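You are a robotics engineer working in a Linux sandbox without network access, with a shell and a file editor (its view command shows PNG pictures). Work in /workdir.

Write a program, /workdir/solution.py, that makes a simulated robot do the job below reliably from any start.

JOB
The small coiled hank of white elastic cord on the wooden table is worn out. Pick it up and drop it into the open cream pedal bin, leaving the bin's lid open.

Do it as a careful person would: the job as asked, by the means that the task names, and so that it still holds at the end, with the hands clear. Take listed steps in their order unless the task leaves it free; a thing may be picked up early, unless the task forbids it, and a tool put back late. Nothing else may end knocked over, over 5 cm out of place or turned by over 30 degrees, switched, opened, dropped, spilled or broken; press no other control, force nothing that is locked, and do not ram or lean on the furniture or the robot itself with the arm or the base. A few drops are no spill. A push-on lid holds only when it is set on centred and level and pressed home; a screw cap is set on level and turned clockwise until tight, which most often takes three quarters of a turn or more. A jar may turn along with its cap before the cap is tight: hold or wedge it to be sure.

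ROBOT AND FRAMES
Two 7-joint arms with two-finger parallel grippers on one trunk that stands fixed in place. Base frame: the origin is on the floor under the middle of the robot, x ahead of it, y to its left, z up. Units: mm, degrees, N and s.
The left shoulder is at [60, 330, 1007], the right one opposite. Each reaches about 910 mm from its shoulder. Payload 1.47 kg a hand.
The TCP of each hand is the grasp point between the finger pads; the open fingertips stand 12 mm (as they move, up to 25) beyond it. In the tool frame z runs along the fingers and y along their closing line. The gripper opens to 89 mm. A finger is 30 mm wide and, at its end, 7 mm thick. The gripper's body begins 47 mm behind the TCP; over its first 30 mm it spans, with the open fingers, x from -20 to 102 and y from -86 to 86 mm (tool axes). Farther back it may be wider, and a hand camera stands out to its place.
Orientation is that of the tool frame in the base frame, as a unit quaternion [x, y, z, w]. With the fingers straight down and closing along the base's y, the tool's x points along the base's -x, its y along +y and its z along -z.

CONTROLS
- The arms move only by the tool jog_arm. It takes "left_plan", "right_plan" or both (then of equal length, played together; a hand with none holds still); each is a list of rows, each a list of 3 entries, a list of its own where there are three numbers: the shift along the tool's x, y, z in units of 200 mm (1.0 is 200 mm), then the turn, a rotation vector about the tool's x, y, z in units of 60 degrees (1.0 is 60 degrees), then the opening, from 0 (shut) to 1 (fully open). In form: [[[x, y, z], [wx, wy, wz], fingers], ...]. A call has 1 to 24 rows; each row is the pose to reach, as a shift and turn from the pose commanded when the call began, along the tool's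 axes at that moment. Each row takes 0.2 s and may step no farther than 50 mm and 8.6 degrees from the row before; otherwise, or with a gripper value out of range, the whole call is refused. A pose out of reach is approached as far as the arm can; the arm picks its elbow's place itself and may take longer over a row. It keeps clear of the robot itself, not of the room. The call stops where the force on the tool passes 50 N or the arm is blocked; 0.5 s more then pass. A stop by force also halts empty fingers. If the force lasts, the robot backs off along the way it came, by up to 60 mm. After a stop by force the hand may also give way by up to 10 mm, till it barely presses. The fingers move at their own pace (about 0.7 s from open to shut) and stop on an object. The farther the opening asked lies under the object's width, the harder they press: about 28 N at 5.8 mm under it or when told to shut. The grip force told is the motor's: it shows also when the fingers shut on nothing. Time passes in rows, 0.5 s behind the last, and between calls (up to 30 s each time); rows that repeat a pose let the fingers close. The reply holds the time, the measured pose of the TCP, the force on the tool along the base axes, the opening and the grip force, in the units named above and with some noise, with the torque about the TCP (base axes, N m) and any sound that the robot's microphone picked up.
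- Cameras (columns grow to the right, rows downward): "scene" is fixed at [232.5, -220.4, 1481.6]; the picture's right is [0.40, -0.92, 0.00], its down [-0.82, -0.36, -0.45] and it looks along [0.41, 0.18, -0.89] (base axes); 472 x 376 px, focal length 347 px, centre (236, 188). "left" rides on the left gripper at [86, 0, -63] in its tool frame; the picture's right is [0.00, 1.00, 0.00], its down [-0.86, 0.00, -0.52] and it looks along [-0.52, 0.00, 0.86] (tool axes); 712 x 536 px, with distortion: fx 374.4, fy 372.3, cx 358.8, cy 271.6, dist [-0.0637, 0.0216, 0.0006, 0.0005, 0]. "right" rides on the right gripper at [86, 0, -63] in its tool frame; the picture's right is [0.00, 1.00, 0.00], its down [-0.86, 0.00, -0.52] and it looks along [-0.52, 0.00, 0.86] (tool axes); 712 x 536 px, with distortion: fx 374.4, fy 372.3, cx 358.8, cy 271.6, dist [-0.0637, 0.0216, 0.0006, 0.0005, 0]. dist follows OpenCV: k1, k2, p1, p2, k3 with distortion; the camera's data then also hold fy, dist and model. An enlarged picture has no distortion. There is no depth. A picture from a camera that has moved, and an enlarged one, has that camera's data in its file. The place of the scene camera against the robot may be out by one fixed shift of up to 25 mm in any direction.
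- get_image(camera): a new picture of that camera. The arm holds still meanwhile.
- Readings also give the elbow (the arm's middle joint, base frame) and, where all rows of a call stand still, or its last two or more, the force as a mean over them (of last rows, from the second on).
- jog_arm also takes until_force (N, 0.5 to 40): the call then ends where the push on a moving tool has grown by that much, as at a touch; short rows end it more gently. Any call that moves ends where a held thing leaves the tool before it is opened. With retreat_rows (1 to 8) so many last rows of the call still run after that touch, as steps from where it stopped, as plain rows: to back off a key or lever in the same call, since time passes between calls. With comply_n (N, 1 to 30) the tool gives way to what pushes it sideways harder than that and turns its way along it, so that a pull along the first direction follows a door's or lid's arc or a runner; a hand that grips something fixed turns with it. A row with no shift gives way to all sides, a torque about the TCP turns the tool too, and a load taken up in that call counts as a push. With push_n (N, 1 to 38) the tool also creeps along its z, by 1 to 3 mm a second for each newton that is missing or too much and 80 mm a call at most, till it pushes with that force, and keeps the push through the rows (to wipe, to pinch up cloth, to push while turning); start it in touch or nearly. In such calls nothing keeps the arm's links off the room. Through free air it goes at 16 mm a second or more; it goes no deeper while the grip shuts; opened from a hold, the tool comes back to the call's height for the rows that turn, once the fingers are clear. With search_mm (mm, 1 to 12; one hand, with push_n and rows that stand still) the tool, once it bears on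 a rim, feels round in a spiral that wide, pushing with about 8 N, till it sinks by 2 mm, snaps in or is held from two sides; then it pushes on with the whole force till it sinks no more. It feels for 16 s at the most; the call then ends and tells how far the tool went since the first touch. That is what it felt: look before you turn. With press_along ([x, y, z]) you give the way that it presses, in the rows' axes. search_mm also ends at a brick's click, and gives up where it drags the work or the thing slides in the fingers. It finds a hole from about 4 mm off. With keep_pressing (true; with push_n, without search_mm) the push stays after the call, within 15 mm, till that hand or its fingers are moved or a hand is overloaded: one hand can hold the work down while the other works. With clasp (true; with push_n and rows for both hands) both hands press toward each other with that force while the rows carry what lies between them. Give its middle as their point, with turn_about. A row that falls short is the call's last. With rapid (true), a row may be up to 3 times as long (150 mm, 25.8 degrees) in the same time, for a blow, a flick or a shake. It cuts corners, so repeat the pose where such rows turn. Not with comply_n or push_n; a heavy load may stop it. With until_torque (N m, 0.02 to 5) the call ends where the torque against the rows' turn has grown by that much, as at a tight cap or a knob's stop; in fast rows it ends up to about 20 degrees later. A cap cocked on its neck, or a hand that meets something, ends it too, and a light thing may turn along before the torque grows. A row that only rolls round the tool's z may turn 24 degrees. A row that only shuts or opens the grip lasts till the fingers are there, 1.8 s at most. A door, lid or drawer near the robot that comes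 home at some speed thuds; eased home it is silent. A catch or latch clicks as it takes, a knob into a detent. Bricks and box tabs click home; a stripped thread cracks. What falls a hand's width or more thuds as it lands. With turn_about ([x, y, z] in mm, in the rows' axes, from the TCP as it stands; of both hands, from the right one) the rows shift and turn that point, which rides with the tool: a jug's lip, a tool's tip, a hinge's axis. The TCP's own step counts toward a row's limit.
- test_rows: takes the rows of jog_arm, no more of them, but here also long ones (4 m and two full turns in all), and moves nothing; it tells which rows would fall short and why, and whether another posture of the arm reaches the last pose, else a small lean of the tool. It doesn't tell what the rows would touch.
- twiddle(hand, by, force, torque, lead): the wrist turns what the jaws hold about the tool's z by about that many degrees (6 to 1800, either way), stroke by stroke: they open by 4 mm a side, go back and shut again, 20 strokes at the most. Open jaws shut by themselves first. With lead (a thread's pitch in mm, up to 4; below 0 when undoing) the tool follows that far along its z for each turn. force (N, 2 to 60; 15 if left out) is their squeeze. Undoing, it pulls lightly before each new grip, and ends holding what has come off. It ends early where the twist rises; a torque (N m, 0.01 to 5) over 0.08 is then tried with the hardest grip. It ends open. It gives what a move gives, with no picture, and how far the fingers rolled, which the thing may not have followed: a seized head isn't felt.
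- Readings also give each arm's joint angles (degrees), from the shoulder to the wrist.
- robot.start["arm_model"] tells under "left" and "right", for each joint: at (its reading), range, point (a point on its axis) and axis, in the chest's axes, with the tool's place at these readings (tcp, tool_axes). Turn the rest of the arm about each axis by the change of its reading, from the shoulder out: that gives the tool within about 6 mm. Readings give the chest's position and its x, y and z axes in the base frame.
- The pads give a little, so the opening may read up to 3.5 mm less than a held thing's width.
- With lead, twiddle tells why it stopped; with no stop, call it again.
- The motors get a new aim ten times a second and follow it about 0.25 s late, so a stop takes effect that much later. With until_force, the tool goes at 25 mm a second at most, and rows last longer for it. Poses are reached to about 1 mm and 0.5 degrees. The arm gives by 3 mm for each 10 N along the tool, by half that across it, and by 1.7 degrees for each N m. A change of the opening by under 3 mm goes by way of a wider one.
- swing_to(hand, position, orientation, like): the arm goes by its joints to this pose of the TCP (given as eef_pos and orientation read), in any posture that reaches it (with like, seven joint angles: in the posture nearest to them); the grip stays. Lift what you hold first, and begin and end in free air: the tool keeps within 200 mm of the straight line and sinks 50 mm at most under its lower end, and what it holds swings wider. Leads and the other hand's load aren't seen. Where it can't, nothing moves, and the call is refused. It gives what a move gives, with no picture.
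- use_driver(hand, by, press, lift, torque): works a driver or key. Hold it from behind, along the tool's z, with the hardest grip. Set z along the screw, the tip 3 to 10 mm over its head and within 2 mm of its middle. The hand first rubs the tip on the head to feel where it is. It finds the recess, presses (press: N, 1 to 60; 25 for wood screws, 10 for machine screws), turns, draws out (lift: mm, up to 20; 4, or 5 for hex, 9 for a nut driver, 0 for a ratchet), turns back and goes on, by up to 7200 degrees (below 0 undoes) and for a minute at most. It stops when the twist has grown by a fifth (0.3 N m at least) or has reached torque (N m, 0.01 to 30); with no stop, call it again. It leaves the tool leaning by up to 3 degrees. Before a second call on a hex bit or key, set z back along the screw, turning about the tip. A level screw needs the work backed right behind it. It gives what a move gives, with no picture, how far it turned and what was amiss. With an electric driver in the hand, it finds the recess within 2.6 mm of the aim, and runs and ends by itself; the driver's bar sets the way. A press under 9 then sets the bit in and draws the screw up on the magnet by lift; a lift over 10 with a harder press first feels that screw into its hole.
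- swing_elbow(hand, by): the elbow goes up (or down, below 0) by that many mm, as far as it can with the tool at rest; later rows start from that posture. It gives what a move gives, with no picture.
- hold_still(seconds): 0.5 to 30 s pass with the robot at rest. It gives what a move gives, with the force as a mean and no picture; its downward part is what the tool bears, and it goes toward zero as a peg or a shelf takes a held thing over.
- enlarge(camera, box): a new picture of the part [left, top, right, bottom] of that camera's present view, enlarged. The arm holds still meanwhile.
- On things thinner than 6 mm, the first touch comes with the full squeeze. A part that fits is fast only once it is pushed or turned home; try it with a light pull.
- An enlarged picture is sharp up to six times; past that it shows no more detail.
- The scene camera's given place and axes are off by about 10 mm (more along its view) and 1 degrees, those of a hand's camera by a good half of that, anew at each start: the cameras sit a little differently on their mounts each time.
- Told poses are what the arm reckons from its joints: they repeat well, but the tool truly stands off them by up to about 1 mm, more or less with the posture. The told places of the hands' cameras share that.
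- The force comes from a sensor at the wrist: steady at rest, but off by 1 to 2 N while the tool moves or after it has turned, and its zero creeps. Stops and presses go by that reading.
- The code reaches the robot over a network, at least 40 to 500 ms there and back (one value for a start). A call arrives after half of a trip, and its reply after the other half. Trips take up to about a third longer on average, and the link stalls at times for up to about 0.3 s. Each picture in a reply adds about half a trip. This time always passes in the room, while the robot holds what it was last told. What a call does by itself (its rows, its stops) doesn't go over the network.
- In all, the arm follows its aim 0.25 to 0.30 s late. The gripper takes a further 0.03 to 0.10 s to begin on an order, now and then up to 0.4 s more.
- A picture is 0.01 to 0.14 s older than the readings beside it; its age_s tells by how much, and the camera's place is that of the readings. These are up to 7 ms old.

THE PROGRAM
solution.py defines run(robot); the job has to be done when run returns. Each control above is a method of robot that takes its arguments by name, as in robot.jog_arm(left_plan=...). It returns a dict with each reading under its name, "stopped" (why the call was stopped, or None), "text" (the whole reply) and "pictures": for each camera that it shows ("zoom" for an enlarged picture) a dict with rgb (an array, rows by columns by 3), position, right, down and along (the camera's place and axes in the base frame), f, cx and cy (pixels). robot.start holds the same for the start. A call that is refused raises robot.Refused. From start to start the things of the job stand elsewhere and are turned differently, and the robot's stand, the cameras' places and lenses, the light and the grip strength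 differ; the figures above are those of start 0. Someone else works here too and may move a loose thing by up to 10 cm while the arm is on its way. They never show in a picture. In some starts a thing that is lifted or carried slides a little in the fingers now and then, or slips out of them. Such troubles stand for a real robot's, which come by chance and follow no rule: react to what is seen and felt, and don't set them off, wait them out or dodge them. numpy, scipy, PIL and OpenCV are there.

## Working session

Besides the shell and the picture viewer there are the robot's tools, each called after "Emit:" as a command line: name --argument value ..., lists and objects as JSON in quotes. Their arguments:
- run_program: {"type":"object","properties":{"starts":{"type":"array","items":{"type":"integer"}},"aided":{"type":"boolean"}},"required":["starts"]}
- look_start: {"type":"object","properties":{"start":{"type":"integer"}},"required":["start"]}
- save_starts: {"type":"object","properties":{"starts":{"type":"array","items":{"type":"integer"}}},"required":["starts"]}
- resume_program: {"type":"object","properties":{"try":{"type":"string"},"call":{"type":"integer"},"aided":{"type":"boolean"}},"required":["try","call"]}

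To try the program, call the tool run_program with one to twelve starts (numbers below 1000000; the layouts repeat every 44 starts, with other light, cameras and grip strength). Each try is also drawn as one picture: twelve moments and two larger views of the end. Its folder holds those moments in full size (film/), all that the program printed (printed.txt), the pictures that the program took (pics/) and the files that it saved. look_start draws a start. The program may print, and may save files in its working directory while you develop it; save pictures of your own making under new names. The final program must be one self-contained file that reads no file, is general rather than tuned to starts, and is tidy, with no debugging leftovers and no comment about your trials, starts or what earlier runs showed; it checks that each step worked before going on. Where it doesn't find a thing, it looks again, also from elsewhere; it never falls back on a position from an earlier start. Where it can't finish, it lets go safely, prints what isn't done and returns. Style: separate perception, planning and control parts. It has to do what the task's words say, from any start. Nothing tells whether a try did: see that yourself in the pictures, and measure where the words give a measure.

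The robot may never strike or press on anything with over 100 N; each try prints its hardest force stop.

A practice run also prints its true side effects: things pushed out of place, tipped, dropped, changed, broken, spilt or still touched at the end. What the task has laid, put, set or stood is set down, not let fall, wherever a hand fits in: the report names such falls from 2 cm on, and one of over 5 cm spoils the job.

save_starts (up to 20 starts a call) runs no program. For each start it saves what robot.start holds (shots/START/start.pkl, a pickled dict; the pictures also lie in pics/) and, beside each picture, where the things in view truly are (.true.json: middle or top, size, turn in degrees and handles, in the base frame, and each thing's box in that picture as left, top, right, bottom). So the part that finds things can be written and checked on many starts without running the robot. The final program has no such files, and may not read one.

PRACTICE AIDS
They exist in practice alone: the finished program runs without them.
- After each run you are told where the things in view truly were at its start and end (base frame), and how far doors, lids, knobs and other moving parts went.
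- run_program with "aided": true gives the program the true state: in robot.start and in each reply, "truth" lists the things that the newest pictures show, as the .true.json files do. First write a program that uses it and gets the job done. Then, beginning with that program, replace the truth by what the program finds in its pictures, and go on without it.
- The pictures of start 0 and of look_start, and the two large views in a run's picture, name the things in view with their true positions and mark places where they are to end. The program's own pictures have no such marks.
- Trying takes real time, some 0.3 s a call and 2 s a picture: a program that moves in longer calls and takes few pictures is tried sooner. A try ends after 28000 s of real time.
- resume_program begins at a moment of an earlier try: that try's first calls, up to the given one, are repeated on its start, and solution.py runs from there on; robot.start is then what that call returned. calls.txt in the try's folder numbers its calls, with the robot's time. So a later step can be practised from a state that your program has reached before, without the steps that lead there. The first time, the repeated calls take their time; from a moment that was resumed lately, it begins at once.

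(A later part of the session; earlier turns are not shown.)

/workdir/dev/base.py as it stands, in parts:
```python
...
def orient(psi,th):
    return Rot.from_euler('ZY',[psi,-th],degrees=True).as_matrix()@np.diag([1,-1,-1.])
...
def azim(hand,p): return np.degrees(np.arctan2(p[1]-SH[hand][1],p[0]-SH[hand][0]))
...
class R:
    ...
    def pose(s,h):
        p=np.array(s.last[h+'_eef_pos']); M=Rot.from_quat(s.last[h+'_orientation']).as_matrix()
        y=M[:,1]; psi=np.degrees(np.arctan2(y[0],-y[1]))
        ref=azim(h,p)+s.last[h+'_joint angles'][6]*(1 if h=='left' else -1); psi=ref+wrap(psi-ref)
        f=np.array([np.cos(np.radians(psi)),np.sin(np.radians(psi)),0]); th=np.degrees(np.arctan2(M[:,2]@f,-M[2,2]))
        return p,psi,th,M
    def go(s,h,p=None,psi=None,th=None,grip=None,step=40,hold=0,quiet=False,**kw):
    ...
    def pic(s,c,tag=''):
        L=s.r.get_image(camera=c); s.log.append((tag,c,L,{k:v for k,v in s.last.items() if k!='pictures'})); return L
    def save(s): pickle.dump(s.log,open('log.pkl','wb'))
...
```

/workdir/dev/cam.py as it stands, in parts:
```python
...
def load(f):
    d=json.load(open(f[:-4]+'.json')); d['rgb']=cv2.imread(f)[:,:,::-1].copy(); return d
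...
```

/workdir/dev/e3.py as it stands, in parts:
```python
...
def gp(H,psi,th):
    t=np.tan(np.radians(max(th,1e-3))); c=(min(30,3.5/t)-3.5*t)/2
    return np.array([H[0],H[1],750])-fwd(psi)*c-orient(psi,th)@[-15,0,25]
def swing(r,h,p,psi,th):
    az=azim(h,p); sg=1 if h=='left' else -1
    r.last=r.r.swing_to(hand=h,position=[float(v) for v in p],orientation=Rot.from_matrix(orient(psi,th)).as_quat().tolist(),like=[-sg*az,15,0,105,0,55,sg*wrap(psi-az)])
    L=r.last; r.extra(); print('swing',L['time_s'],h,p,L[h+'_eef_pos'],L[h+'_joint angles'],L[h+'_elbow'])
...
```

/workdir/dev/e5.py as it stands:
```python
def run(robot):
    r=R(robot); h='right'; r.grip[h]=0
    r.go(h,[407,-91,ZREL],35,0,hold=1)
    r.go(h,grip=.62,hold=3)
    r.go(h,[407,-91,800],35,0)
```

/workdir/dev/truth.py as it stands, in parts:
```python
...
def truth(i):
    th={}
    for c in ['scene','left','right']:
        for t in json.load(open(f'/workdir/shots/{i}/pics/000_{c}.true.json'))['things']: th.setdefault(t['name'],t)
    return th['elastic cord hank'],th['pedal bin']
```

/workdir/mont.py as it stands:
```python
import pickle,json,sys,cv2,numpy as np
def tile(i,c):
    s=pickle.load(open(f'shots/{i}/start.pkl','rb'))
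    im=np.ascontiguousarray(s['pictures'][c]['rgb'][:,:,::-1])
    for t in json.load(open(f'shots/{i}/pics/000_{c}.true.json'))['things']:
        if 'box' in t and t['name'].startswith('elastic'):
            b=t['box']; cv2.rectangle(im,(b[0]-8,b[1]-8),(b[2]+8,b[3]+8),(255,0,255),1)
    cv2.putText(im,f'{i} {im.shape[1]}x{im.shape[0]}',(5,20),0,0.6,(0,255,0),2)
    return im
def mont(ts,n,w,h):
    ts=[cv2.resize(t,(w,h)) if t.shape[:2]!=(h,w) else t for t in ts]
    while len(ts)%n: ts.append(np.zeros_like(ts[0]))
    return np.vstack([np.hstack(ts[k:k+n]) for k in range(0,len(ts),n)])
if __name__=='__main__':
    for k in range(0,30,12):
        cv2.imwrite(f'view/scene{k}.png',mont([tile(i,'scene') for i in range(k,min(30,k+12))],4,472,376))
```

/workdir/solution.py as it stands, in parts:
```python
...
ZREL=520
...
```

Emit:
resume_program --try "runs/007_start2" --call 23 --aided true

```text
start 2: the program ran to its end; ended at 34 s after 3 calls; force stops 0; side effects: none; picture: runs/008_start2/film.png
truly, at the start (base frame, mm): elastic cord hank middle [627.0, -39.0, 753.0], turned -151.0 degrees; pedal bin middle [407.0, -91.0, 172.0], turned 49.0 degrees
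truly, at the end (base frame, mm): elastic cord hank middle [363.0, -59.0, 26.0], turned 35.0 degrees; pedal bin middle [407.0, -91.0, 172.0], turned 49.0 degrees; pedal bin lid middle [296.0, 7.0, 474.0], turned to 94.0 degrees (shut 0.0, open 94.0); cotton square middle [855.0, -100.0, 763.0], its own corners [[853.0, 46.0, 764.0], [715.0, -90.0, 763.0], [852.0, -231.0, 763.0], [991.0, -96.0, 763.0]], 100% lying open
truly, parts that move: pedal bin lid turns from 0 (shut) to 94 (open) degrees: 94 at the start, 94 to 94 on the way, 94 at the end
t30.3 right want [407. -91. 520.] 35 0 got [407.1 -92.5 520.4] 35.2 0.2 gap 23.1 gf 23.9 F [0.0, 0.1, 0.0] q [34.1, 59.2, 0.3, 122.9, 0.7, -2.3, -1.6] el [290.0, -174.0, 1111.8] stop None pics []
   >> heard: thud
t31.8 right want [407.1 -92.5 520.4] 35 0 got [406.8 -91.7 520.2] 35.2 -0.1 gap 54.7 gf 0.0 F [-0.1, 0.3, -0.3] q [34.7, 59.2, -0.1, 122.5, 0.9, -1.5, -1.4] el [288.9, -170.8, 1111.8] stop None pics []
t33.9 right want [407. -91. 800.] 35 0 got [405.9 -91.5 800.5] 35.2 0.4 gap 54.7 gf 0.0 F [0.2, 0.3, -0.1] q [37.9, 7.5, -3.2, 139.3, 0.6, 32.9, -1.0] el [133.2, -277.0, 1290.9] stop None pics []
```

```bash
cd /workdir; (cat dev/base.py; echo ZREL=660; cat dev/e5.py) > solution.py
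```

```text
(no output)
```

Emit:
resume_program --try "runs/007_start2" --call 23 --aided true

```text
start 2: the program ran to its end; ended at 33 s after 3 calls; force stops 0; side effects: none; picture: runs/009_start2/film.png
truly, at the start (base frame, mm): elastic cord hank middle [627.0, -39.0, 753.0], turned -151.0 degrees; pedal bin middle [407.0, -91.0, 172.0], turned 49.0 degrees
truly, at the end (base frame, mm): elastic cord hank middle [370.0, -171.0, 27.0], turned 95.0 degrees; pedal bin middle [407.0, -91.0, 172.0], turned 49.0 degrees; pedal bin lid middle [296.0, 7.0, 474.0], turned to 94.0 degrees (shut 0.0, open 94.0); cotton square middle [855.0, -100.0, 763.0], its own corners [[853.0, 46.0, 764.0], [715.0, -90.0, 763.0], [852.0, -231.0, 763.0], [991.0, -96.0, 763.0]], 100% lying open
truly, parts that move: pedal bin lid turns from 0 (shut) to 94 (open) degrees: 94 at the start, 94 to 94 on the way, 94 at the end
t29.7 right want [407. -91. 660.] 35 0 got [406.4 -92.7 660.4] 35.2 0.1 gap 23.1 gf 23.9 F [-0.3, 0.5, -0.3] q [35.2, 32.1, -0.5, 136.6, 1.1, 11.3, -1.5] el [224.0, -215.0, 1226.8] stop None pics []
   >> heard: thud
t31.2 right want [406.4 -92.7 660.4] 35 0 got [406.6 -91.5 660.3] 35.2 0.1 gap 54.7 gf 0.0 F [-0.1, 0.3, -0.1] q [35.3, 32.1, -0.5, 136.4, 1.1, 11.4, -1.4] el [224.0, -215.0, 1226.8] stop None pics []
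t32.7 right want [407. -91. 800.] 35 0 got [407.3 -92.3 800.3] 35.2 -0.0 gap 54.7 gf 0.0 F [-0.3, -0.1, -0.3] q [34.2, 7.8, 0.0, 138.8, 0.6, 33.5, -1.4] el [136.0, -278.0, 1290.2] stop None pics []
```

```bash
cd /workdir; (cat dev/base.py; echo ZREL=812; cat dev/e5.py) > solution.py
```

```text
(no output)
```

Emit:
resume_program --try "runs/007_start2" --call 23 --aided true

```text
start 2: the program ran to its end; ended at 33 s after 3 calls; force stops 0; side effects: none; picture: runs/010_start2/film.png
truly, at the start (base frame, mm): elastic cord hank middle [627.0, -39.0, 753.0], turned -151.0 degrees; pedal bin middle [407.0, -91.0, 172.0], turned 49.0 degrees
truly, at the end (base frame, mm): elastic cord hank middle [352.0, -157.0, 27.0], turned 48.0 degrees; pedal bin middle [407.0, -91.0, 172.0], turned 49.0 degrees; pedal bin lid middle [296.0, 7.0, 474.0], turned to 94.0 degrees (shut 0.0, open 94.0); cotton square middle [855.0, -100.0, 763.0], its own corners [[853.0, 46.0, 764.0], [715.0, -90.0, 763.0], [852.0, -231.0, 763.0], [991.0, -96.0, 763.0]], 100% lying open
truly, parts that move: pedal bin lid turns from 0 (shut) to 94 (open) degrees: 94 at the start, 94 to 94 on the way, 94 at the end
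t30.5 right want [407. -91. 812.] 35 0 got [406.9 -92.5 812.8] 35.2 0.1 gap 23.1 gf 23.9 F [0.1, 0.2, -0.1] q [35.1, 5.8, -0.7, 138.7, 0.7, 35.4, -1.4] el [127.0, -283.0, 1292.8] stop None pics []
   >> heard: thud
t32.0 right want [406.9 -92.5 812.8] 35 0 got [406.9 -92.3 812.7] 35.2 0.0 gap 54.7 gf 0.0 F [0.1, 0.4, -0.1] q [35.4, 5.9, -0.8, 138.6, -0.5, 35.5, -0.2] el [128.0, -282.9, 1293.0] stop None pics []
t32.9 right want [407. -91. 800.] 35 0 got [406.7 -90.3 799.5] 35.2 -0.3 gap 54.7 gf 0.2 F [-0.5, 0.0, 0.2] q [35.2, 8.1, -0.5, 138.5, 0.1, 33.6, -0.7] el [136.2, -277.1, 1290.0] stop None pics []
```

```bash
cd /workdir; tail -11 runs/006_start0/calls.txt; cat > dev/e5.py <<'E'
def run(robot):
    r=R(robot); h='left'; r.grip[h]=0
    r.go(h,[521,-216,ZREL],-50,5,hold=1)
    r.go(h,grip=.62,hold=3)
    r.go(h,[521,-216,850],-50,5)
E
(cat dev/base.py; echo ZREL=812; cat dev/e5.py) > solution.py
```

```text
20 27.0 s get_image
21 30.6 s jog_arm
22 30.9 s get_image
23 32.7 s jog_arm
24 32.9 s get_image
25 33.2 s get_image
26 35.8 s jog_arm
27 36.0 s get_image
28 37.8 s jog_arm
29 39.5 s jog_arm
30 39.7 s get_image
```

Emit:
resume_program --try "runs/006_start0" --call 21 --aided true

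```text
start 0: the program ran to its end; ended at 36 s after 3 calls; force stops 0; side effects: elastic hank was dropped, not set down; picture: runs/011_start0/film.png
truly, at the start (base frame, mm): elastic cord hank middle [692.0, 70.0, 753.0], turned -63.0 degrees; pedal bin middle [522.0, -218.0, 172.0], turned -109.0 degrees; sponge middle [911.0, -515.0, 816.0]
truly, at the end (base frame, mm): elastic cord hank middle [530.0, -308.0, 26.0], turned 51.0 degrees; pedal bin middle [522.0, -218.0, 172.0], turned -109.0 degrees; pedal bin lid middle [662.0, -266.0, 474.0], turned to 94.0 degrees (shut 0.0, open 94.0)
truly, parts that move: pedal bin lid turns from 0 (shut) to 94 (open) degrees: 94 at the start, 94 to 94 on the way, 94 at the end
t32.6 left want [ 521. -216.  812.] -50 5 got [ 520.  -215.9  811.5] -50.2 4.8 gap 18.5 gf 28.0 F [0.3, 0.0, -0.5] q [38.7, 58.7, 21.1, 57.4, -20.1, 62.2, 8.0] el [263.1, 143.1, 1118.1] stop None pics []
   >> heard: thud
t34.2 left want [ 520.  -215.9  811.5] -50 5 got [ 520.2 -216.   811. ] -50.2 4.9 gap 55.1 gf 0.1 F [0.3, 0.0, -0.6] q [38.7, 58.7, 21.1, 57.3, -20.1, 62.2, 8.0] el [262.8, 143.0, 1117.0] stop None pics []
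t35.9 left want [ 521. -216.  850.] -50 5 got [ 521.1 -216.4  849.1] -49.8 4.7 gap 55.1 gf 0.1 F [0.3, -0.1, -0.5] q [39.5, 56.9, 21.1, 54.1, -19.5, 67.1, 7.9] el [257.8, 142.0, 1125.9] stop None pics []
```

```bash
cd /workdir; (cat dev/base.py; echo ZREL=660; cat dev/e5.py) > solution.py; grep -v '>>' runs/007_start2/printed.txt | cut -c1-150 | head -14
```

```text
swing 3.8 left [ 330.  600. 1100.] [330.0, 600.2, 1100.0] [-43.0, -18.3, -1.7, 113.7, -0.4, 84.6, 0.4] [27.9, 302.0, 1302.0]
swing 7.5 right [ 590.5  -57.7 1000. ] [590.7, -57.6, 1000.1] [36.6, 4.5, -9.5, 118.8, 1.2, 25.7, -0.6] [125.0, -292.0, 1295.0]
t10.3 right want [627. -39. 835.] 29 0 got [626.1 -38.4 835.5] 29.2 -0.2 gap 54.7 gf 0.1 F [0.0, 0.4, 0.7] q [32.2, 40.5, -6.8, 81.3, 5.2, 58.7, -4.9]
t11.5 right want [627. -39. 787.] 29 0 got [627.8 -39.5 786.4] 29.2 -0.2 gap 54.7 gf 0.0 F [-0.1, 0.6, 0.9] q [31.6, 44.8, -6.1, 82.5, 5.5, 53.2, -5.3
t13.6 right want [627. -39. 767.] 29 0 got [627.1 -38.9 772.2] 28.8 0.1 gap 54.7 gf 0.2 F [-0.4, -0.1, 0.9] q [31.9, 45.8, -6.2, 83.4, 5.5, 51.0, -4.7
touch dz [ 0.1  0.1 -2.8]
moved
t14.8 right want [627. -39. 835.] 29 0 got [626.  -39.9 834.1] 28.8 0.4 gap 54.7 gf 0.1 F [-0.1, -0.8, -0.5] q [31.7, 39.9, -6.2, 82.7, 4.9, 57.3, -4.
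t15.9 right want [598.  29. 835.] 41 0 got [598.5  29.3 835.9] 41.0 -0.0 gap 54.7 gf 0.1 F [0.0, -0.5, -0.5] q [35.7, 42.4, -2.8, 77.8, 2.0, 59.8, -8.
t17.1 right want [598.  29. 787.] 41 0 got [598.7  29.  786.4] 40.9 0.0 gap 54.7 gf 0.0 F [-0.1, -0.6, 0.1] q [35.4, 46.4, -2.4, 79.4, 2.2, 54.2, -8.4
t19.2 right want [598.  29. 767.] 41 0 got [598.1  29.5 772.1] 40.9 0.0 gap 54.7 gf 0.1 F [0.0, 0.4, 0.7] q [35.4, 47.7, -2.3, 79.8, 2.1, 52.5, -8.4] 
touch dz [ 0.1  0.5 -2.9]
t21.0 right want [598.1  29.5 775.6] 41 0 got [598.1  29.4 775.1] 41.3 0.0 gap 54.7 gf 0.0 F [-0.3, 0.0, -0.2] q [35.3, 47.4, -2.2, 79.8, 2.0, 52.8, -
t22.9 right want [598.1  29.4 775.1] 41 0 got [598.   29.4 775.3] 41.3 0.0 gap 23.1 gf 24.3 F [-0.2, 0.3, 0.5] q [35.3, 47.4, -2.2, 79.8, 2.0, 52.9, -
```

Emit:
resume_program --try "runs/006_start0" --call 21 --aided true

```text
start 0: the program ran to its end; ended at 36 s after 3 calls; force stops 0; side effects: elastic hank was dropped, not set down; picture: runs/012_start0/film.png
truly, at the start (base frame, mm): elastic cord hank middle [692.0, 70.0, 753.0], turned -63.0 degrees; pedal bin middle [522.0, -218.0, 172.0], turned -109.0 degrees; sponge middle [911.0, -515.0, 816.0]
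truly, at the end (base frame, mm): elastic cord hank middle [459.0, -220.0, 27.0], turned -92.0 degrees; pedal bin middle [522.0, -218.0, 172.0], turned -109.0 degrees; pedal bin lid middle [662.0, -266.0, 474.0], turned to 94.0 degrees (shut 0.0, open 94.0)
truly, parts that move: pedal bin lid turns from 0 (shut) to 94 (open) degrees: 94 at the start, 94 to 94 on the way, 94 at the end
   >> heard: thud
   >> stopped in row 6 (left hand): the held thing left the tool; the commanded pose is now the measured one
t32.5 left want [ 521. -216.  660.] -50 5 got [ 525.1 -219.3  711.5] -49.7 5.5 gap 0.0 gf 22.6 F [1.6, -0.2, 3.2] q [40.3, 69.2, 18.4, 54.5, -20.9, 53.6, 8.5] el [272.1, 129.1, 1064.1] stop stopped in row 6 (left hand): the held thing left the tool; the commanded pose is now the measured one pics []
t34.8 left want [ 525.1 -219.3  711.5] -50 5 got [ 520.1 -216.5  701. ] -49.8 4.7 gap 54.9 gf 0.0 F [0.3, 0.1, -0.3] q [40.4, 69.5, 18.2, 55.5, -21.1, 53.0, 8.8] el [272.1, 127.8, 1063.0] stop None pics []
t36.4 left want [ 521. -216.  850.] -50 5 got [ 520.4 -216.3  848.6] -50.0 4.6 gap 54.9 gf 0.1 F [1.3, 1.0, -1.8] q [39.9, 56.7, 20.0, 54.2, -18.1, 67.0, 7.2] el [256.9, 141.9, 1127.0] stop None pics []
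```

```bash
cd /workdir; cat > dev/e5.py <<'E'
def run(robot):
    r=R(robot); h='left'; r.grip[h]=0
    for z,t in ((800,5),(750,5),(700,10),(650,10),(600,15),(550,20),(500,25),(470,30)):
        L=r.go(h,np.array([522,-218,z-22])-orient(-50,t)@[0,0,22],-50,t,step=12)
        if L['stopped']: break
    r.go(h,grip=.62,hold=3)
    r.go(h,[521,-216,850],-50,5)
E
(cat dev/base.py; cat dev/e5.py) > solution.py
```

```text
(no output)
```

Emit:
resume_program --try "runs/006_start0" --call 21 --aided true

```text
start 0: the program ran to its end; ended at 51 s after 10 calls; force stops 0; side effects: elastic hank on the floor; picture: runs/013_start0/film.png
truly, at the start (base frame, mm): elastic cord hank middle [692.0, 70.0, 753.0], turned -63.0 degrees; pedal bin middle [522.0, -218.0, 172.0], turned -109.0 degrees; sponge middle [911.0, -515.0, 816.0]
truly, at the end (base frame, mm): elastic cord hank middle [838.0, -104.0, 3.0], turned -73.0 degrees; pedal bin middle [522.0, -218.0, 172.0], turned -109.0 degrees; pedal bin lid middle [662.0, -266.0, 474.0], turned to 94.0 degrees (shut 0.0, open 94.0)
truly, parts that move: pedal bin lid turns from 0 (shut) to 94 (open) degrees: 94 at the start, 94 to 94 on the way, 94 at the end; left craft cupboard door turns from 0 (shut) to 108 (open) degrees: 0 at the start, 0 to 0 on the way, 0 at the end; pedal turns from 0 (shut) to 6 (open) degrees: -0 at the start, -0 to -0 on the way, -0 at the end
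   >> heard: thud
t33.9 left want [ 520.8 -216.5  799.9] -50 5 got [ 521.5 -216.4  799.7] -49.6 5.3 gap 0.0 gf 22.6 F [0.0, 0.4, -0.6] q [39.0, 59.3, 20.4, 58.1, -20.5, 60.3, 9.0] el [264.1, 141.1, 1114.1] stop None pics []
t35.6 left want [ 520.8 -216.5  749.9] -50 5 got [ 520.6 -216.7  750.5] -50.1 4.7 gap 0.0 gf 22.3 F [0.1, 0.0, -0.2] q [39.4, 64.2, 19.7, 57.3, -20.8, 56.7, 8.4] el [268.8, 135.0, 1090.0] stop None pics []
t37.4 left want [ 519.5 -215.1  699.7] -50 10 got [ 520.4 -215.9  699.8] -50.1 10.1 gap 0.0 gf 22.4 F [0.4, 0.0, -0.5] q [38.4, 64.9, 17.9, 66.6, -23.3, 41.7, 11.2] el [274.1, 139.0, 1086.1] stop None pics []
t39.1 left want [ 519.5 -215.1  649.7] -50 10 got [ 519.5 -215.   649.5] -50.1 10.1 gap 0.0 gf 22.1 F [0.4, 0.0, -0.2] q [39.5, 71.4, 16.6, 62.9, -23.8, 38.5, 11.2] el [276.8, 131.2, 1053.0] stop None pics []
t41.0 left want [ 518.3 -213.6  599.3] -50 15 got [ 518.1 -212.6  599.2] -49.9 14.8 gap 0.0 gf 22.9 F [0.7, -0.4, -0.2] q [40.3, 76.1, 13.7, 64.8, -25.8, 26.9, 13.9] el [278.1, 128.9, 1027.9] stop None pics []
t42.8 left want [ 517.2 -212.2  548.7] -50 20 got [ 516.  -213.4  549.1] -49.8 20.3 gap 0.0 gf 22.6 F [-0.2, -0.5, -0.3] q [41.7, 83.1, 10.4, 62.8, -27.2, 15.6, 16.4] el [275.9, 125.0, 991.1] stop None pics []
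t44.7 left want [ 516.  -210.9  497.9] -50 25 got [ 516.9 -210.2  497.9] -50.0 24.8 gap 0.0 gf 22.6 F [0.0, -0.4, -0.7] q [43.4, 93.3, 7.4, 54.4, -27.3, 8.5, 17.5] el [266.0, 125.9, 937.9] stop None pics []
t46.0 left want [ 514.9 -209.6  467.1] -50 30 got [ 515.6 -210.7  468.1] -50.0 30.3 gap 0.0 gf 22.7 F [0.3, -0.9, -0.6] q [45.0, 101.7, 4.3, 47.0, -26.6, 1.3, 19.4] el [252.9, 132.1, 896.1] stop None pics []
t48.0 left want [ 515.6 -210.7  468.1] -50 30 got [ 515.  -209.4  466.1] -50.0 30.2 gap 54.9 gf 0.1 F [-0.1, -0.6, -0.7] q [45.0, 101.9, 4.3, 46.9, -26.6, 1.3, 19.4] el [252.1, 131.9, 895.1] stop None pics []
t50.7 left want [ 521. -216.  850.] -50 5 got [ 519.8 -217.9  849.4] -50.0 4.9 gap 54.9 gf 0.0 F [-0.1, 0.0, -1.3] q [39.6, 56.7, 20.9, 54.4, -19.0, 66.7, 7.6] el [256.9, 142.2, 1127.0] stop None pics []
```

```bash
cd /workdir; sed -n 10,21p runs/006_start0/calls.txt; ls runs/006_start0/pics | tr '\n' ' '; python3 - <<'E'
from mont import *
import pickle
ts=[]
for run in ('006_start0','006_start16','006_start15'):
    for tag,c,L,last in pickle.load(open(f'runs/{run}/log.pkl','rb')):
        if tag in('touch','shut','lift','overbin'):
            im=L['pictures'][c]['rgb'][200:440,200:520,::-1].copy(); cv2.putText(im,run+' '+tag,(5,20),0,0.5,(0,255,0),1); ts.append(im)
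cv2.imwrite('view/a.png',mont(ts,4,480,360))
E
```

```text
10 16.4 s jog_arm
11 18.3 s jog_arm
12 18.5 s get_image
13 19.9 s jog_arm
14 22.2 s jog_arm
15 22.4 s get_image
16 23.4 s jog_arm
17 25.0 s jog_arm
18 25.2 s get_image
19 26.8 s jog_arm
20 27.0 s get_image
21 30.6 s jog_arm
000_left.json 000_left.png 000_right.json 000_right.png 000_scene.json 000_scene.png 004_left.json 004_left.png 005_scene.json 005_scene.png 007_left.json 007_left.png 011_left.json 011_left.png 014_left.json 014_left.png 018_left.json 018_left.png 022_left.json 022_left.png 024_left.json 024_left.png 027_left.json 027_left.png 029_left.json 029_left.png 030_scene.json 030_scene.png 032_left.json 032_left.png 036_left.json 036_left.png 
```

View /workdir/view/a.png

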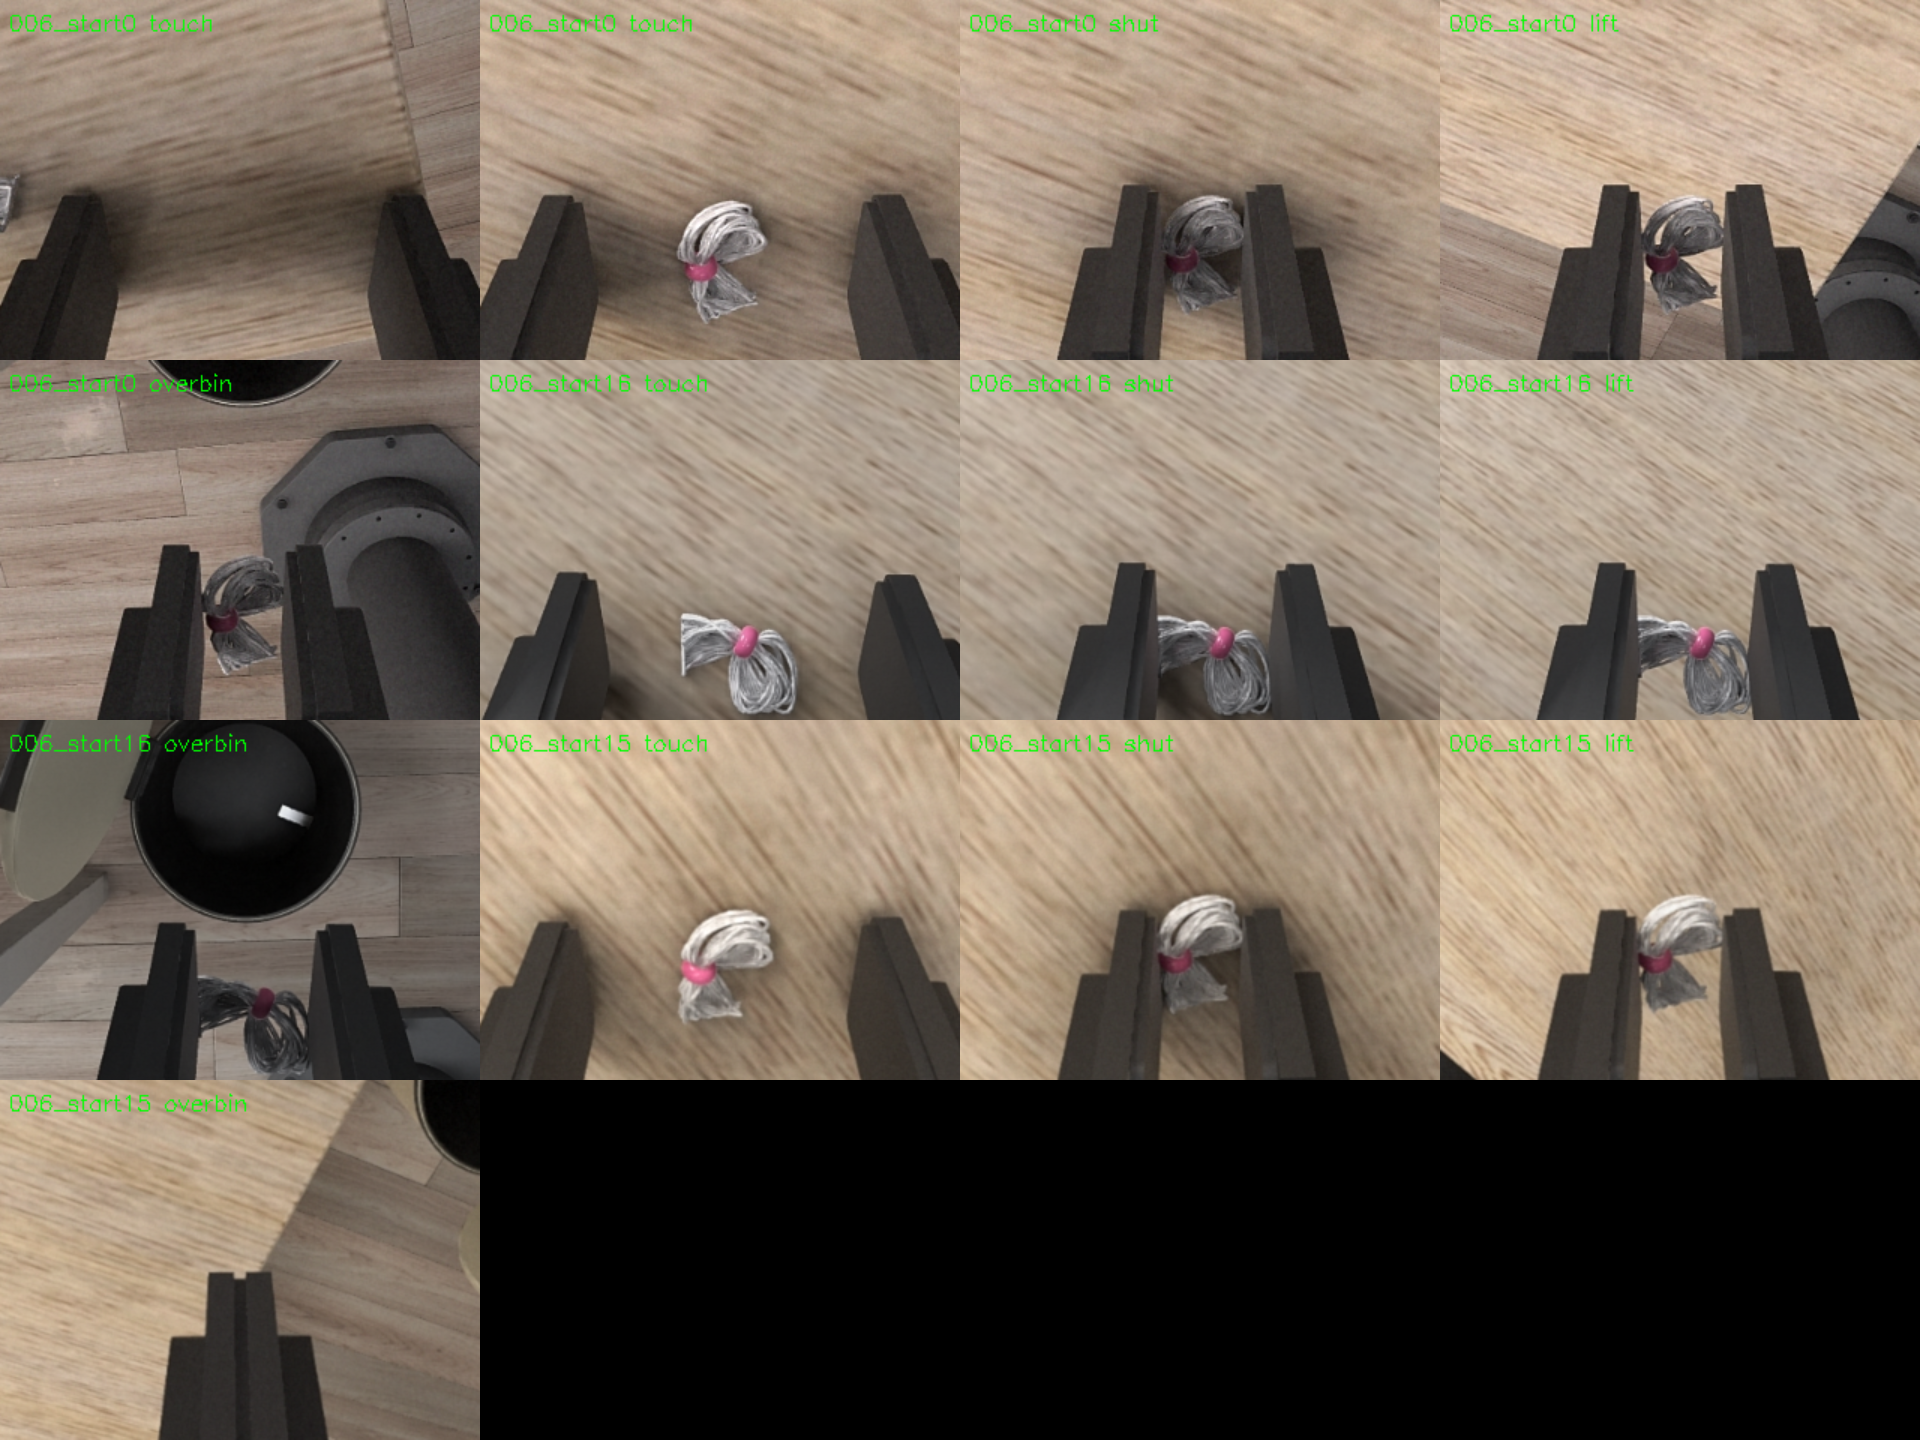

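```bash
cd /workdir; cat > dev/e6.py <<'E'
def tr(L,n='elastic cord hank'):
    for t in L.get('truth',[]):
        if t['name']==n: return t
def bead(L,h):
    im=L['pictures'][h]['rgb'][260:440,260:460].astype(float)
    w=np.clip((im[...,0]-1.6*im[...,1]),0,None)*(im[...,2]>im[...,1]*1.1)
    if w.sum()<50: return None
    ys,xs=np.mgrid[:180,:200]; return np.array([(w*xs).sum(),(w*ys).sum()])/w.sum()
def watch(r,h,n,dt):
    for k in range(n):
        L=r.pic(h); t=tr(L); p,_,_,M=r.pose(h)
        print('W',r.last['time_s'],r.last[h+'_finger_gap'],r.last[h+'_grip_force'],t and (M.T@(np.array(t['centre'])-p),t['yaw'],t['tilt']),bead(L,h))
        if r.last[h+'_finger_gap']<3: break
        r.last=r.r.hold_still(seconds=dt)
def run(robot):
    r=R(robot); h='left'
    r.go(h,grip=GRIP,hold=3); p=r.pose(h)[0]
    watch(r,h,1,0.5)
    r.go(h,p+[20,20,30],step=20)
    watch(r,h,12,3)
    r.save()
E
(cat dev/base.py; echo GRIP=0; cat dev/e6.py) > solution.py
```

```text
(no output)
```

Emit:
resume_program --try "runs/006_start0" --call 16 --aided true

```text
start 0: the program ran to its end; ended at 77 s after 28 calls; force stops 0; side effects: elastic hank is still touched; picture: runs/014_start0/film.png
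truly, at the start (base frame, mm): elastic cord hank middle [692.0, 70.0, 753.0], turned -63.0 degrees; pedal bin middle [522.0, -218.0, 172.0], turned -109.0 degrees; sponge middle [911.0, -515.0, 816.0]
truly, at the end (base frame, mm): elastic cord hank middle [771.0, 97.0, 784.0], turned -60.0 degrees; pedal bin middle [522.0, -218.0, 172.0], turned -109.0 degrees; cotton square middle [996.0, -100.0, 763.0], its own corners [[994.0, 46.0, 764.0], [857.0, -90.0, 763.0], [994.0, -231.0, 763.0], [1132.0, -96.0, 763.0]], 100% lying open; wool pressing mat middle [1003.0, -100.0, 756.0], turned -135.0 degrees; stiff felt square middle [1160.0, 7.0, 751.0], turned -141.0 degrees
t25.0 left want [751.8  77.1 777.7] -20 10 got [751.9  76.8 777.8] -20.4 9.7 gap 18.5 gf 27.9 F [0.0, -0.4, 0.1] q [12.0, 62.3, 15.2, 56.7, -16.2, 53.1, 6.4] el [333.9, 258.0, 1099.1] stop None pics []
W 25.0 18.5 27.9 (array([-4.9,  0.1, 23.3]), -60.0, 4) [ 87.3 115. ]
t27.8 left want [771.9  96.8 807.8] -20 10 got [771.6  97.1 808.2] -20.0 10.0 gap 18.5 gf 27.8 F [-0.4, -0.3, 0.0] q [11.2, 63.5, 15.2, 49.2, -15.4, 58.8, 3.8] el [337.1, 261.0, 1092.1] stop None pics []
W 27.8 18.5 27.8 (array([-4.5,  0.4, 22.8]), -59.0, 4) [ 87.5 115. ]
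W 31.8 18.5 28.0 (array([-4.7,  0.5, 23.2]), -59.0, 4) [ 87.5 114.9]
W 36.0 18.5 28.3 (array([-4.7,  0.5, 23.2]), -59.0, 4) [ 87.5 115.2]
W 40.0 18.5 27.6 (array([-4.7,  0.4, 23.2]), -59.0, 4) [ 87.3 115. ]
W 44.0 18.5 28.6 (array([-4.7,  0.5, 23.2]), -59.0, 4) [ 87.4 115.1]
W 48.0 18.5 28.0 (array([-4.7,  0.5, 23.2]), -59.0, 4) [ 86.9 115.2]
W 52.0 18.5 27.8 (array([-4.7,  0.5, 23.2]), -59.0, 3) [ 87.3 115.2]
W 56.1 18.5 27.9 (array([-4.7,  0.5, 23.2]), -59.0, 3) [ 87.1 115.3]
W 60.1 18.5 27.9 (array([-4.7,  0.5, 23.2]), -59.0, 3) [ 87.2 115.1]
W 64.3 18.5 27.7 (array([-4.7,  0.5, 23.2]), -59.0, 3) [ 87.3 115.1]
W 68.4 17.9 28.0 (array([-4.7,  0.5, 23.2]), -60.0, 3) [ 87.3 115.1]
W 72.4 17.9 27.4 (array([-4.7,  0.5, 23.2]), -60.0, 3) [ 87.5 114.9]
```

```bash
cd /workdir; python3 - <<'E'
s=open('dev/e6.py').read()
s=s[:s.index("    r.go(h,p+[20,20,30]")]+'''    r.go(h,p+[0,0,40],step=20); watch(r,h,1,.5)
    for k in range(5):
        for w in ([740,160,850],[740,160,800],[750,60,900],[760,50,800]):
            L=r.go(h,w,-20,15,quiet=True); print(w,L['stopped']); watch(r,h,1,.5)
            if L[h+'_finger_gap']<3: r.save(); return
    r.save()
'''
open('dev/e7.py','w').write(s)
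E
(cat dev/base.py; echo GRIP=0; cat dev/e7.py) > solution.py
```

```text
(no output)
```

Emit:
resume_program --try "runs/006_start0" --call 16 --aided true

```text
start 0: the program ran to its end; ended at 31 s after 7 calls; force stops 0; side effects: none; picture: runs/015_start0/film.png
truly, at the start (base frame, mm): elastic cord hank middle [692.0, 70.0, 753.0], turned -63.0 degrees; pedal bin middle [522.0, -218.0, 172.0], turned -109.0 degrees; sponge middle [911.0, -515.0, 816.0]
truly, at the end (base frame, mm): elastic cord hank middle [764.0, 97.0, 752.0], turned 87.0 degrees; pedal bin middle [522.0, -218.0, 172.0], turned -109.0 degrees; cotton square middle [996.0, -100.0, 763.0], its own corners [[994.0, 46.0, 764.0], [857.0, -90.0, 763.0], [994.0, -231.0, 763.0], [1132.0, -96.0, 763.0]], 100% lying open; wool pressing mat middle [1003.0, -100.0, 756.0], turned -135.0 degrees
t25.0 left want [751.8  77.1 777.7] -20 10 got [751.9  76.8 777.8] -20.4 9.7 gap 18.5 gf 27.9 F [0.0, -0.4, 0.1] q [12.0, 62.3, 15.2, 56.7, -16.2, 53.1, 6.4] el [333.9, 258.0, 1099.1] stop None pics []
W 25.0 18.5 27.9 (array([-4.9,  0.1, 23.3]), -60.0, 4) [ 87.3 115. ]
   >> stopped in row 2 (left hand): the held thing left the tool; the commanded pose is now the measured one
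t28.1 left want [751.9  76.8 817.8] -20 10 got [751.5  76.1 818. ] -20.5 9.9 gap 0.0 gf 22.4 F [0.0, -0.2, 0.0] q [12.1, 58.6, 15.4, 56.6, -15.7, 56.6, 6.3] el [327.1, 258.0, 1117.1] stop stopped in row 2 (left hand): the held thing left the tool; the commanded pose is now the measured one pics []
W 28.1 0.0 22.4 (array([ -7. , -23.8,  65.8]), 87.0, 170) [47.6 29.4]
[740, 160, 850] None
W 30.6 0.0 23.0 (array([ 17.2,  50.4, 105.3]), 87.0, 170) None
```

```bash
cd /workdir; python3 - <<'E'
s=open('dev/e3.py').read(); s=s[:s.index('def run(robot)')]
s+='''
def look(r,h):
    for c in (h,'scene','right'):
        t=tr(r.pic(c),'elastic cord hank')
        if t: return t
def cycle(r,h,rel,th,lift,grip,home):
    hk=look(r,h)
    for k in range(3):
        H=np.array(hk['centre'])
        if H[2]<700: return False
        az=azim(h,H); psi=az+(hk['yaw']+rel*(1 if hk['tilt']<90 else -1)+90-az+90)%180-90
        G=gp(H,psi,th)
        r.go(h,G+[0,0,30],psi,th,grip=.62,quiet=True)
        r.go(h,G+[0,0,4],psi,th,quiet=True)
        r.go(h,G-[0,0,8],psi,th,until_force=3,step=3,quiet=True)
        hk=look(r,h)
        if np.linalg.norm(np.array(hk['centre'])-H)<4: break
        r.go(h,G+[0,0,40],quiet=True)
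    p=r.pose(h)[0]
    r.go(h,p+[0,0,lift],psi,th,quiet=True)
    L=r.go(h,grip=grip,hold=4,quiet=True); F=L[h+'_force'][2]; p=r.pose(h)[0]
    r.go(h,p+[0,0,50],psi,th,quiet=True,step=25)
    g0=r.last[h+'_finger_gap']; gf=r.last[h+'_grip_force']; t=look(r,h); q,_,_,M=r.pose(h); d=M.T@(np.array(t['centre'])-q)
    n=0
    if g0>5:
        for w in ([40,60,90],[40,60,40],[-20,-60,120],[-20,-60,40],[0,80,60],[0,0,30]):
            L=r.go(h,np.array([home[0],home[1],p[2]])+w,psi,th,quiet=True)
            if L['stopped'] or L[h+'_finger_gap']<g0-4: break
            n+=1
    t2=look(r,h); q,_,_,M=r.pose(h); d2=M.T@(np.array(t2['centre'])-q)
    print('RES',r.last['time_s'],'rel',rel,'th',th,'lift',lift,'grip',grip,'flip',hk['tilt']>90,'| F',F,'gap',g0,gf,'in',d,t['tilt'],'| moves',n,r.last[h+'_finger_gap'],d2,t2['tilt'])
    if n==6:
        r.go(h,[home[0],home[1],p[2]+2],psi,th,quiet=True,step=15)
    r.go(h,grip=.62,hold=3,quiet=True); r.go(h,r.pose(h)[0]+[0,0,50],quiet=True)
    return True
def run(robot):
    r=R(robot); r.extra=lambda:None; h='left'
    H=np.array(r.truth['elastic cord hank']['centre'])
    swing(r,'right',np.array([330,-600,1100.]),-45,0)
    swing(r,h,np.array([H[0]-30,H[1],900]),azim(h,H),15)
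    home={452:(450,280),692:(770,130),536:(500,280),825:(720,200)}[int(H[0])]
    for c in CASES:
        if not cycle(r,h,*c,home): break
'''
open('dev/e8.py','w').write(s)
E
(cat dev/base.py; echo "CASES=[(-48,0,2,0),(62,0,2,0),(92,0,2,0),(20,0,2,0),(-48,0,3.5,0),(62,0,3.5,0),(-48,10,3.5,0),(62,10,3.5,0),(-48,10,2,0),(62,10,2,0)]"; cat dev/e8.py) > solution.py
```

```text
(no output)
```

Emit:
run_program --starts '[15,23]' --aided true

```text
start 15: the program ran to its end; ended at 236 s after 177 calls; force stops 0; side effects: none; picture: runs/016_start15/film.png
truly, at the start (base frame, mm): elastic cord hank middle [452.0, 266.0, 753.0], turned 1.0 degrees; pedal bin middle [531.0, -401.0, 172.0], turned 128.0 degrees; cotton square middle [675.0, 34.0, 763.0], its own corners [[571.0, 136.0, 764.0], [569.0, -58.0, 763.0], [767.0, -61.0, 763.0], [768.0, 133.0, 763.0]], 100% lying open; wool pressing mat middle [680.0, 38.0, 756.0], turned -90.0 degrees; stiff felt square middle [715.0, 225.0, 751.0], turned -96.0 degrees; die press lever middle [756.0, 330.0, 881.0], turned to -0.0 degrees (shut 0.0, open 36.0); stiff felt square middle [783.0, 225.0, 751.0], turned -87.0 degrees
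truly, at the end (base frame, mm): elastic cord hank middle [446.0, 335.0, 753.0], turned -139.0 degrees; pedal bin middle [531.0, -401.0, 172.0], turned 128.0 degrees; stiff felt square middle [715.0, 225.0, 751.0], turned -96.0 degrees; cotton square middle [675.0, 34.0, 763.0], its own corners [[571.0, 136.0, 764.0], [569.0, -58.0, 763.0], [767.0, -61.0, 763.0], [768.0, 133.0, 763.0]], 100% lying open; wool pressing mat middle [680.0, 38.0, 756.0], turned -90.0 degrees
truly, parts that move: die press lever turns from 0 (shut) to 36 (open) degrees: -0 at the start, -0 to -0 on the way, -0 at the end
swing 3.6 right [ 330. -600. 1100.] [329.9, -600.2, 1100.2] [-43.2, -18.4, -1.5, 113.7, -0.5, 84.6, 0.5] [27.9, -302.0, 1301.9]
swing 7.1 left [422. 266. 900.] [421.5, 266.1, 899.3] [-27.1, -30.1, 39.2, 155.9, 31.4, 37.0, -21.9] [-25.0, 248.9, 1281.0]
RES 24.7 rel -48 th 0 lift 2 grip 0 flip False | F 2.9 gap 18.7 27.2 in [-0.8  0.  20.4] 7 | moves 4 0.0 [-123.4   89.    83.2] 170
RES 50.5 rel 62 th 0 lift 2 grip 0 flip True | F 3.0 gap 25.7 27.9 in [ 1.4  0.7 22.5] 169 | moves 6 24.7 [-0.1 -0.2 21.2] 170
RES 74.4 rel 92 th 0 lift 2 grip 0 flip True | F 3.6 gap 23.5 26.6 in [-0.7  1.  23. ] 167 | moves 3 0.0 [ 15.3  54.8 122.8] 0
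RES 97.9 rel 20 th 0 lift 2 grip 0 flip False | F 2.8 gap 31.7 27.8 in [-0.3  1.4 18.7] 5 | moves 6 31.7 [-0.2  0.7 19.2] 5
RES 123.0 rel -48 th 0 lift 3.5 grip 0 flip False | F -0.2 gap 17.3 28.0 in [ 0.  -1.7 20.3] 8 | moves 5 6.0 [ 0.2 -0.8 29.9] 99
RES 146.4 rel 62 th 0 lift 3.5 grip 0 flip True | F -0.2 gap 25.7 27.7 in [ 0.3  0.2 20.9] 166 | moves 6 25.7 [ 1.2 -0.7 21.3] 166
RES 170.7 rel -48 th 10 lift 3.5 grip 0 flip True | F 1.7 gap 15.6 27.9 in [-5.  -1.  25.4] 166 | moves 4 0.0 [  4.7 101.1  89.1] 167
RES 194.9 rel 62 th 10 lift 3.5 grip 0 flip True | F 0.2 gap 25.7 27.7 in [-5.5 -0.4 25. ] 167 | moves 6 25.2 [-6.2 -0.  24.5] 170
RES 211.0 rel -48 th 10 lift 2 grip 0 flip True | F 3.1 gap 16.8 27.7 in [-5.3  0.4 23.7] 165 | moves 0 0.0 [-53.7  10.1  82.1] 170
RES 232.9 rel 62 th 10 lift 2 grip 0 flip True | F 4.1 gap 24.7 27.8 in [-7.6 -0.5 22.3] 162 | moves 5 13.7 [-17.9 -55.3  51.5] 0

start 23: the program ran to its end; ended at 270 s after 192 calls; force stops 0; side effects: none; picture: runs/016_start23/film.png
truly, at the start (base frame, mm): elastic cord hank middle [536.0, 265.0, 753.0], turned -23.0 degrees; pedal bin middle [630.0, -326.0, 172.0], turned -176.0 degrees; cotton square middle [725.0, -16.0, 763.0], its own corners [[621.0, 85.0, 764.0], [619.0, -108.0, 763.0], [816.0, -111.0, 763.0], [818.0, 83.0, 763.0]], 100% lying open; wool pressing mat middle [730.0, -12.0, 756.0], turned -90.0 degrees; die press lever middle [806.0, 280.0, 881.0], turned to -0.0 degrees (shut 0.0, open 36.0); stiff felt square middle [765.0, 175.0, 751.0], turned -96.0 degrees; sponge middle [958.0, -370.0, 816.0]
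truly, at the end (base frame, mm): elastic cord hank middle [498.0, 281.0, 753.0], turned -43.0 degrees; pedal bin middle [630.0, -326.0, 172.0], turned -176.0 degrees; tailor's chalk middle [661.0, 482.0, 753.0], turned -70.0 degrees; stiff felt square middle [765.0, 175.0, 751.0], turned -96.0 degrees; die press lever middle [806.0, 280.0, 881.0], turned to -0.0 degrees (shut 0.0, open 36.0); stiff felt square middle [833.0, 175.0, 751.0], turned -87.0 degrees; cotton square middle [725.0, -16.0, 763.0], its own corners [[621.0, 85.0, 764.0], [619.0, -108.0, 763.0], [816.0, -111.0, 763.0], [818.0, 83.0, 763.0]], 100% lying open; wool pressing mat middle [730.0, -12.0, 756.0], turned -90.0 degrees; stiff felt square middle [901.0, 175.0, 751.0], turned -78.0 degrees; felt offcut middle [772.0, 614.0, 758.0], its own corners [[756.0, 646.0, 757.0], [754.0, 584.0, 757.0], [793.0, 582.0, 758.0], [789.0, 642.0, 758.0]], 100% lying open; felt offcut middle [785.0, 607.0, 756.0], its own corners [[758.0, 640.0, 756.0], [762.0, 568.0, 755.0], [812.0, 570.0, 757.0], [800.0, 643.0, 757.0]], 100% lying open; felt offcut middle [779.0, 628.0, 754.0], its own corners [[740.0, 662.0, 753.0], [738.0, 562.0, 753.0], [812.0, 560.0, 755.0], [811.0, 702.0, 755.0]], 100% lying open
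truly, parts that move: die press lever turns from 0 (shut) to 36 (open) degrees: -0 at the start, -0 to -0 on the way, -0 at the end
swing 4.2 right [ 330. -600. 1100.] [330.3, -600.3, 1100.1] [-43.3, -18.3, -1.4, 113.7, -0.4, 84.6, 0.3] [27.9, -302.1, 1302.0]
swing 8.3 left [506. 265. 900.] [506.0, 265.0, 899.7] [11.2, -7.2, -2.8, 141.9, -1.1, 30.3, 1.4] [74.9, 330.0, 1303.9]
RES 28.5 rel -48 th 0 lift 2 grip 0 flip False | F 2.5 gap 18.9 22.2 in [-0.5 -0.3 20.2] 7 | moves 6 18.9 [-0.6 -0.6 21. ] 8
RES 54.6 rel 62 th 0 lift 2 grip 0 flip False | F 2.7 gap 26.1 21.7 in [ 1.   0.1 21. ] 0 | moves 6 26.1 [-0.1  0.8 21.2] 0
RES 79.7 rel 92 th 0 lift 2 grip 0 flip False | F 2.5 gap 22.8 22.2 in [ 0.4 -0.2 19.2] 1 | moves 6 22.8 [-0.1 -0.  19.5] 1
RES 106.9 rel 20 th 0 lift 2 grip 0 flip False | F 3.0 gap 31.5 21.8 in [ 0.3  0.4 21.4] 1 | moves 6 31.2 [ 0.2 -0.2 21.8] 1
RES 132.9 rel -48 th 0 lift 3.5 grip 0 flip False | F -0.1 gap 18.9 21.8 in [-0.6 -0.7 21.2] 7 | moves 6 18.9 [-0.9 -0.4 20.7] 7
RES 159.2 rel 62 th 0 lift 3.5 grip 0 flip False | F 0.2 gap 26.1 21.9 in [-0.1  0.4 19.8] 3 | moves 6 26.1 [-0.2 -0.2 20.4] 4
RES 185.2 rel -48 th 10 lift 3.5 grip 0 flip False | F 0.5 gap 17.7 22.2 in [-5.5  0.9 23.4] 2 | moves 6 17.7 [-6.1  0.8 24.3] 1
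RES 211.5 rel 62 th 10 lift 3.5 grip 0 flip False | F 0.1 gap 25.5 21.9 in [-4.3  0.5 22.2] 3 | moves 6 25.5 [-5.3  0.2 20.8] 3
RES 238.1 rel -48 th 10 lift 2 grip 0 flip False | F 4.1 gap 17.7 21.6 in [-5.1  0.3 23.6] 0 | moves 6 17.7 [-5.6  0.3 23.2] 0
RES 264.6 rel 62 th 10 lift 2 grip 0 flip False | F 3.9 gap 25.2 21.7 in [-4.4  0.8 21.2] 6 | moves 6 25.2 [-4.3  0.4 20.9] 6
```

```bash
cd /workdir; (cat dev/base.py; echo "CASES=[(-48,0,2,.19),(62,0,2,.27),(92,0,2,.24),(-48,0,2,.19),(-48,0,3.5,.19),(62,0,3.5,.27),(-48,10,3.5,.18),(62,10,3.5,.27),(-48,10,2,.18),(62,10,2,.27)]"; cat dev/e8.py) > solution.py
```

```text
(no output)
```

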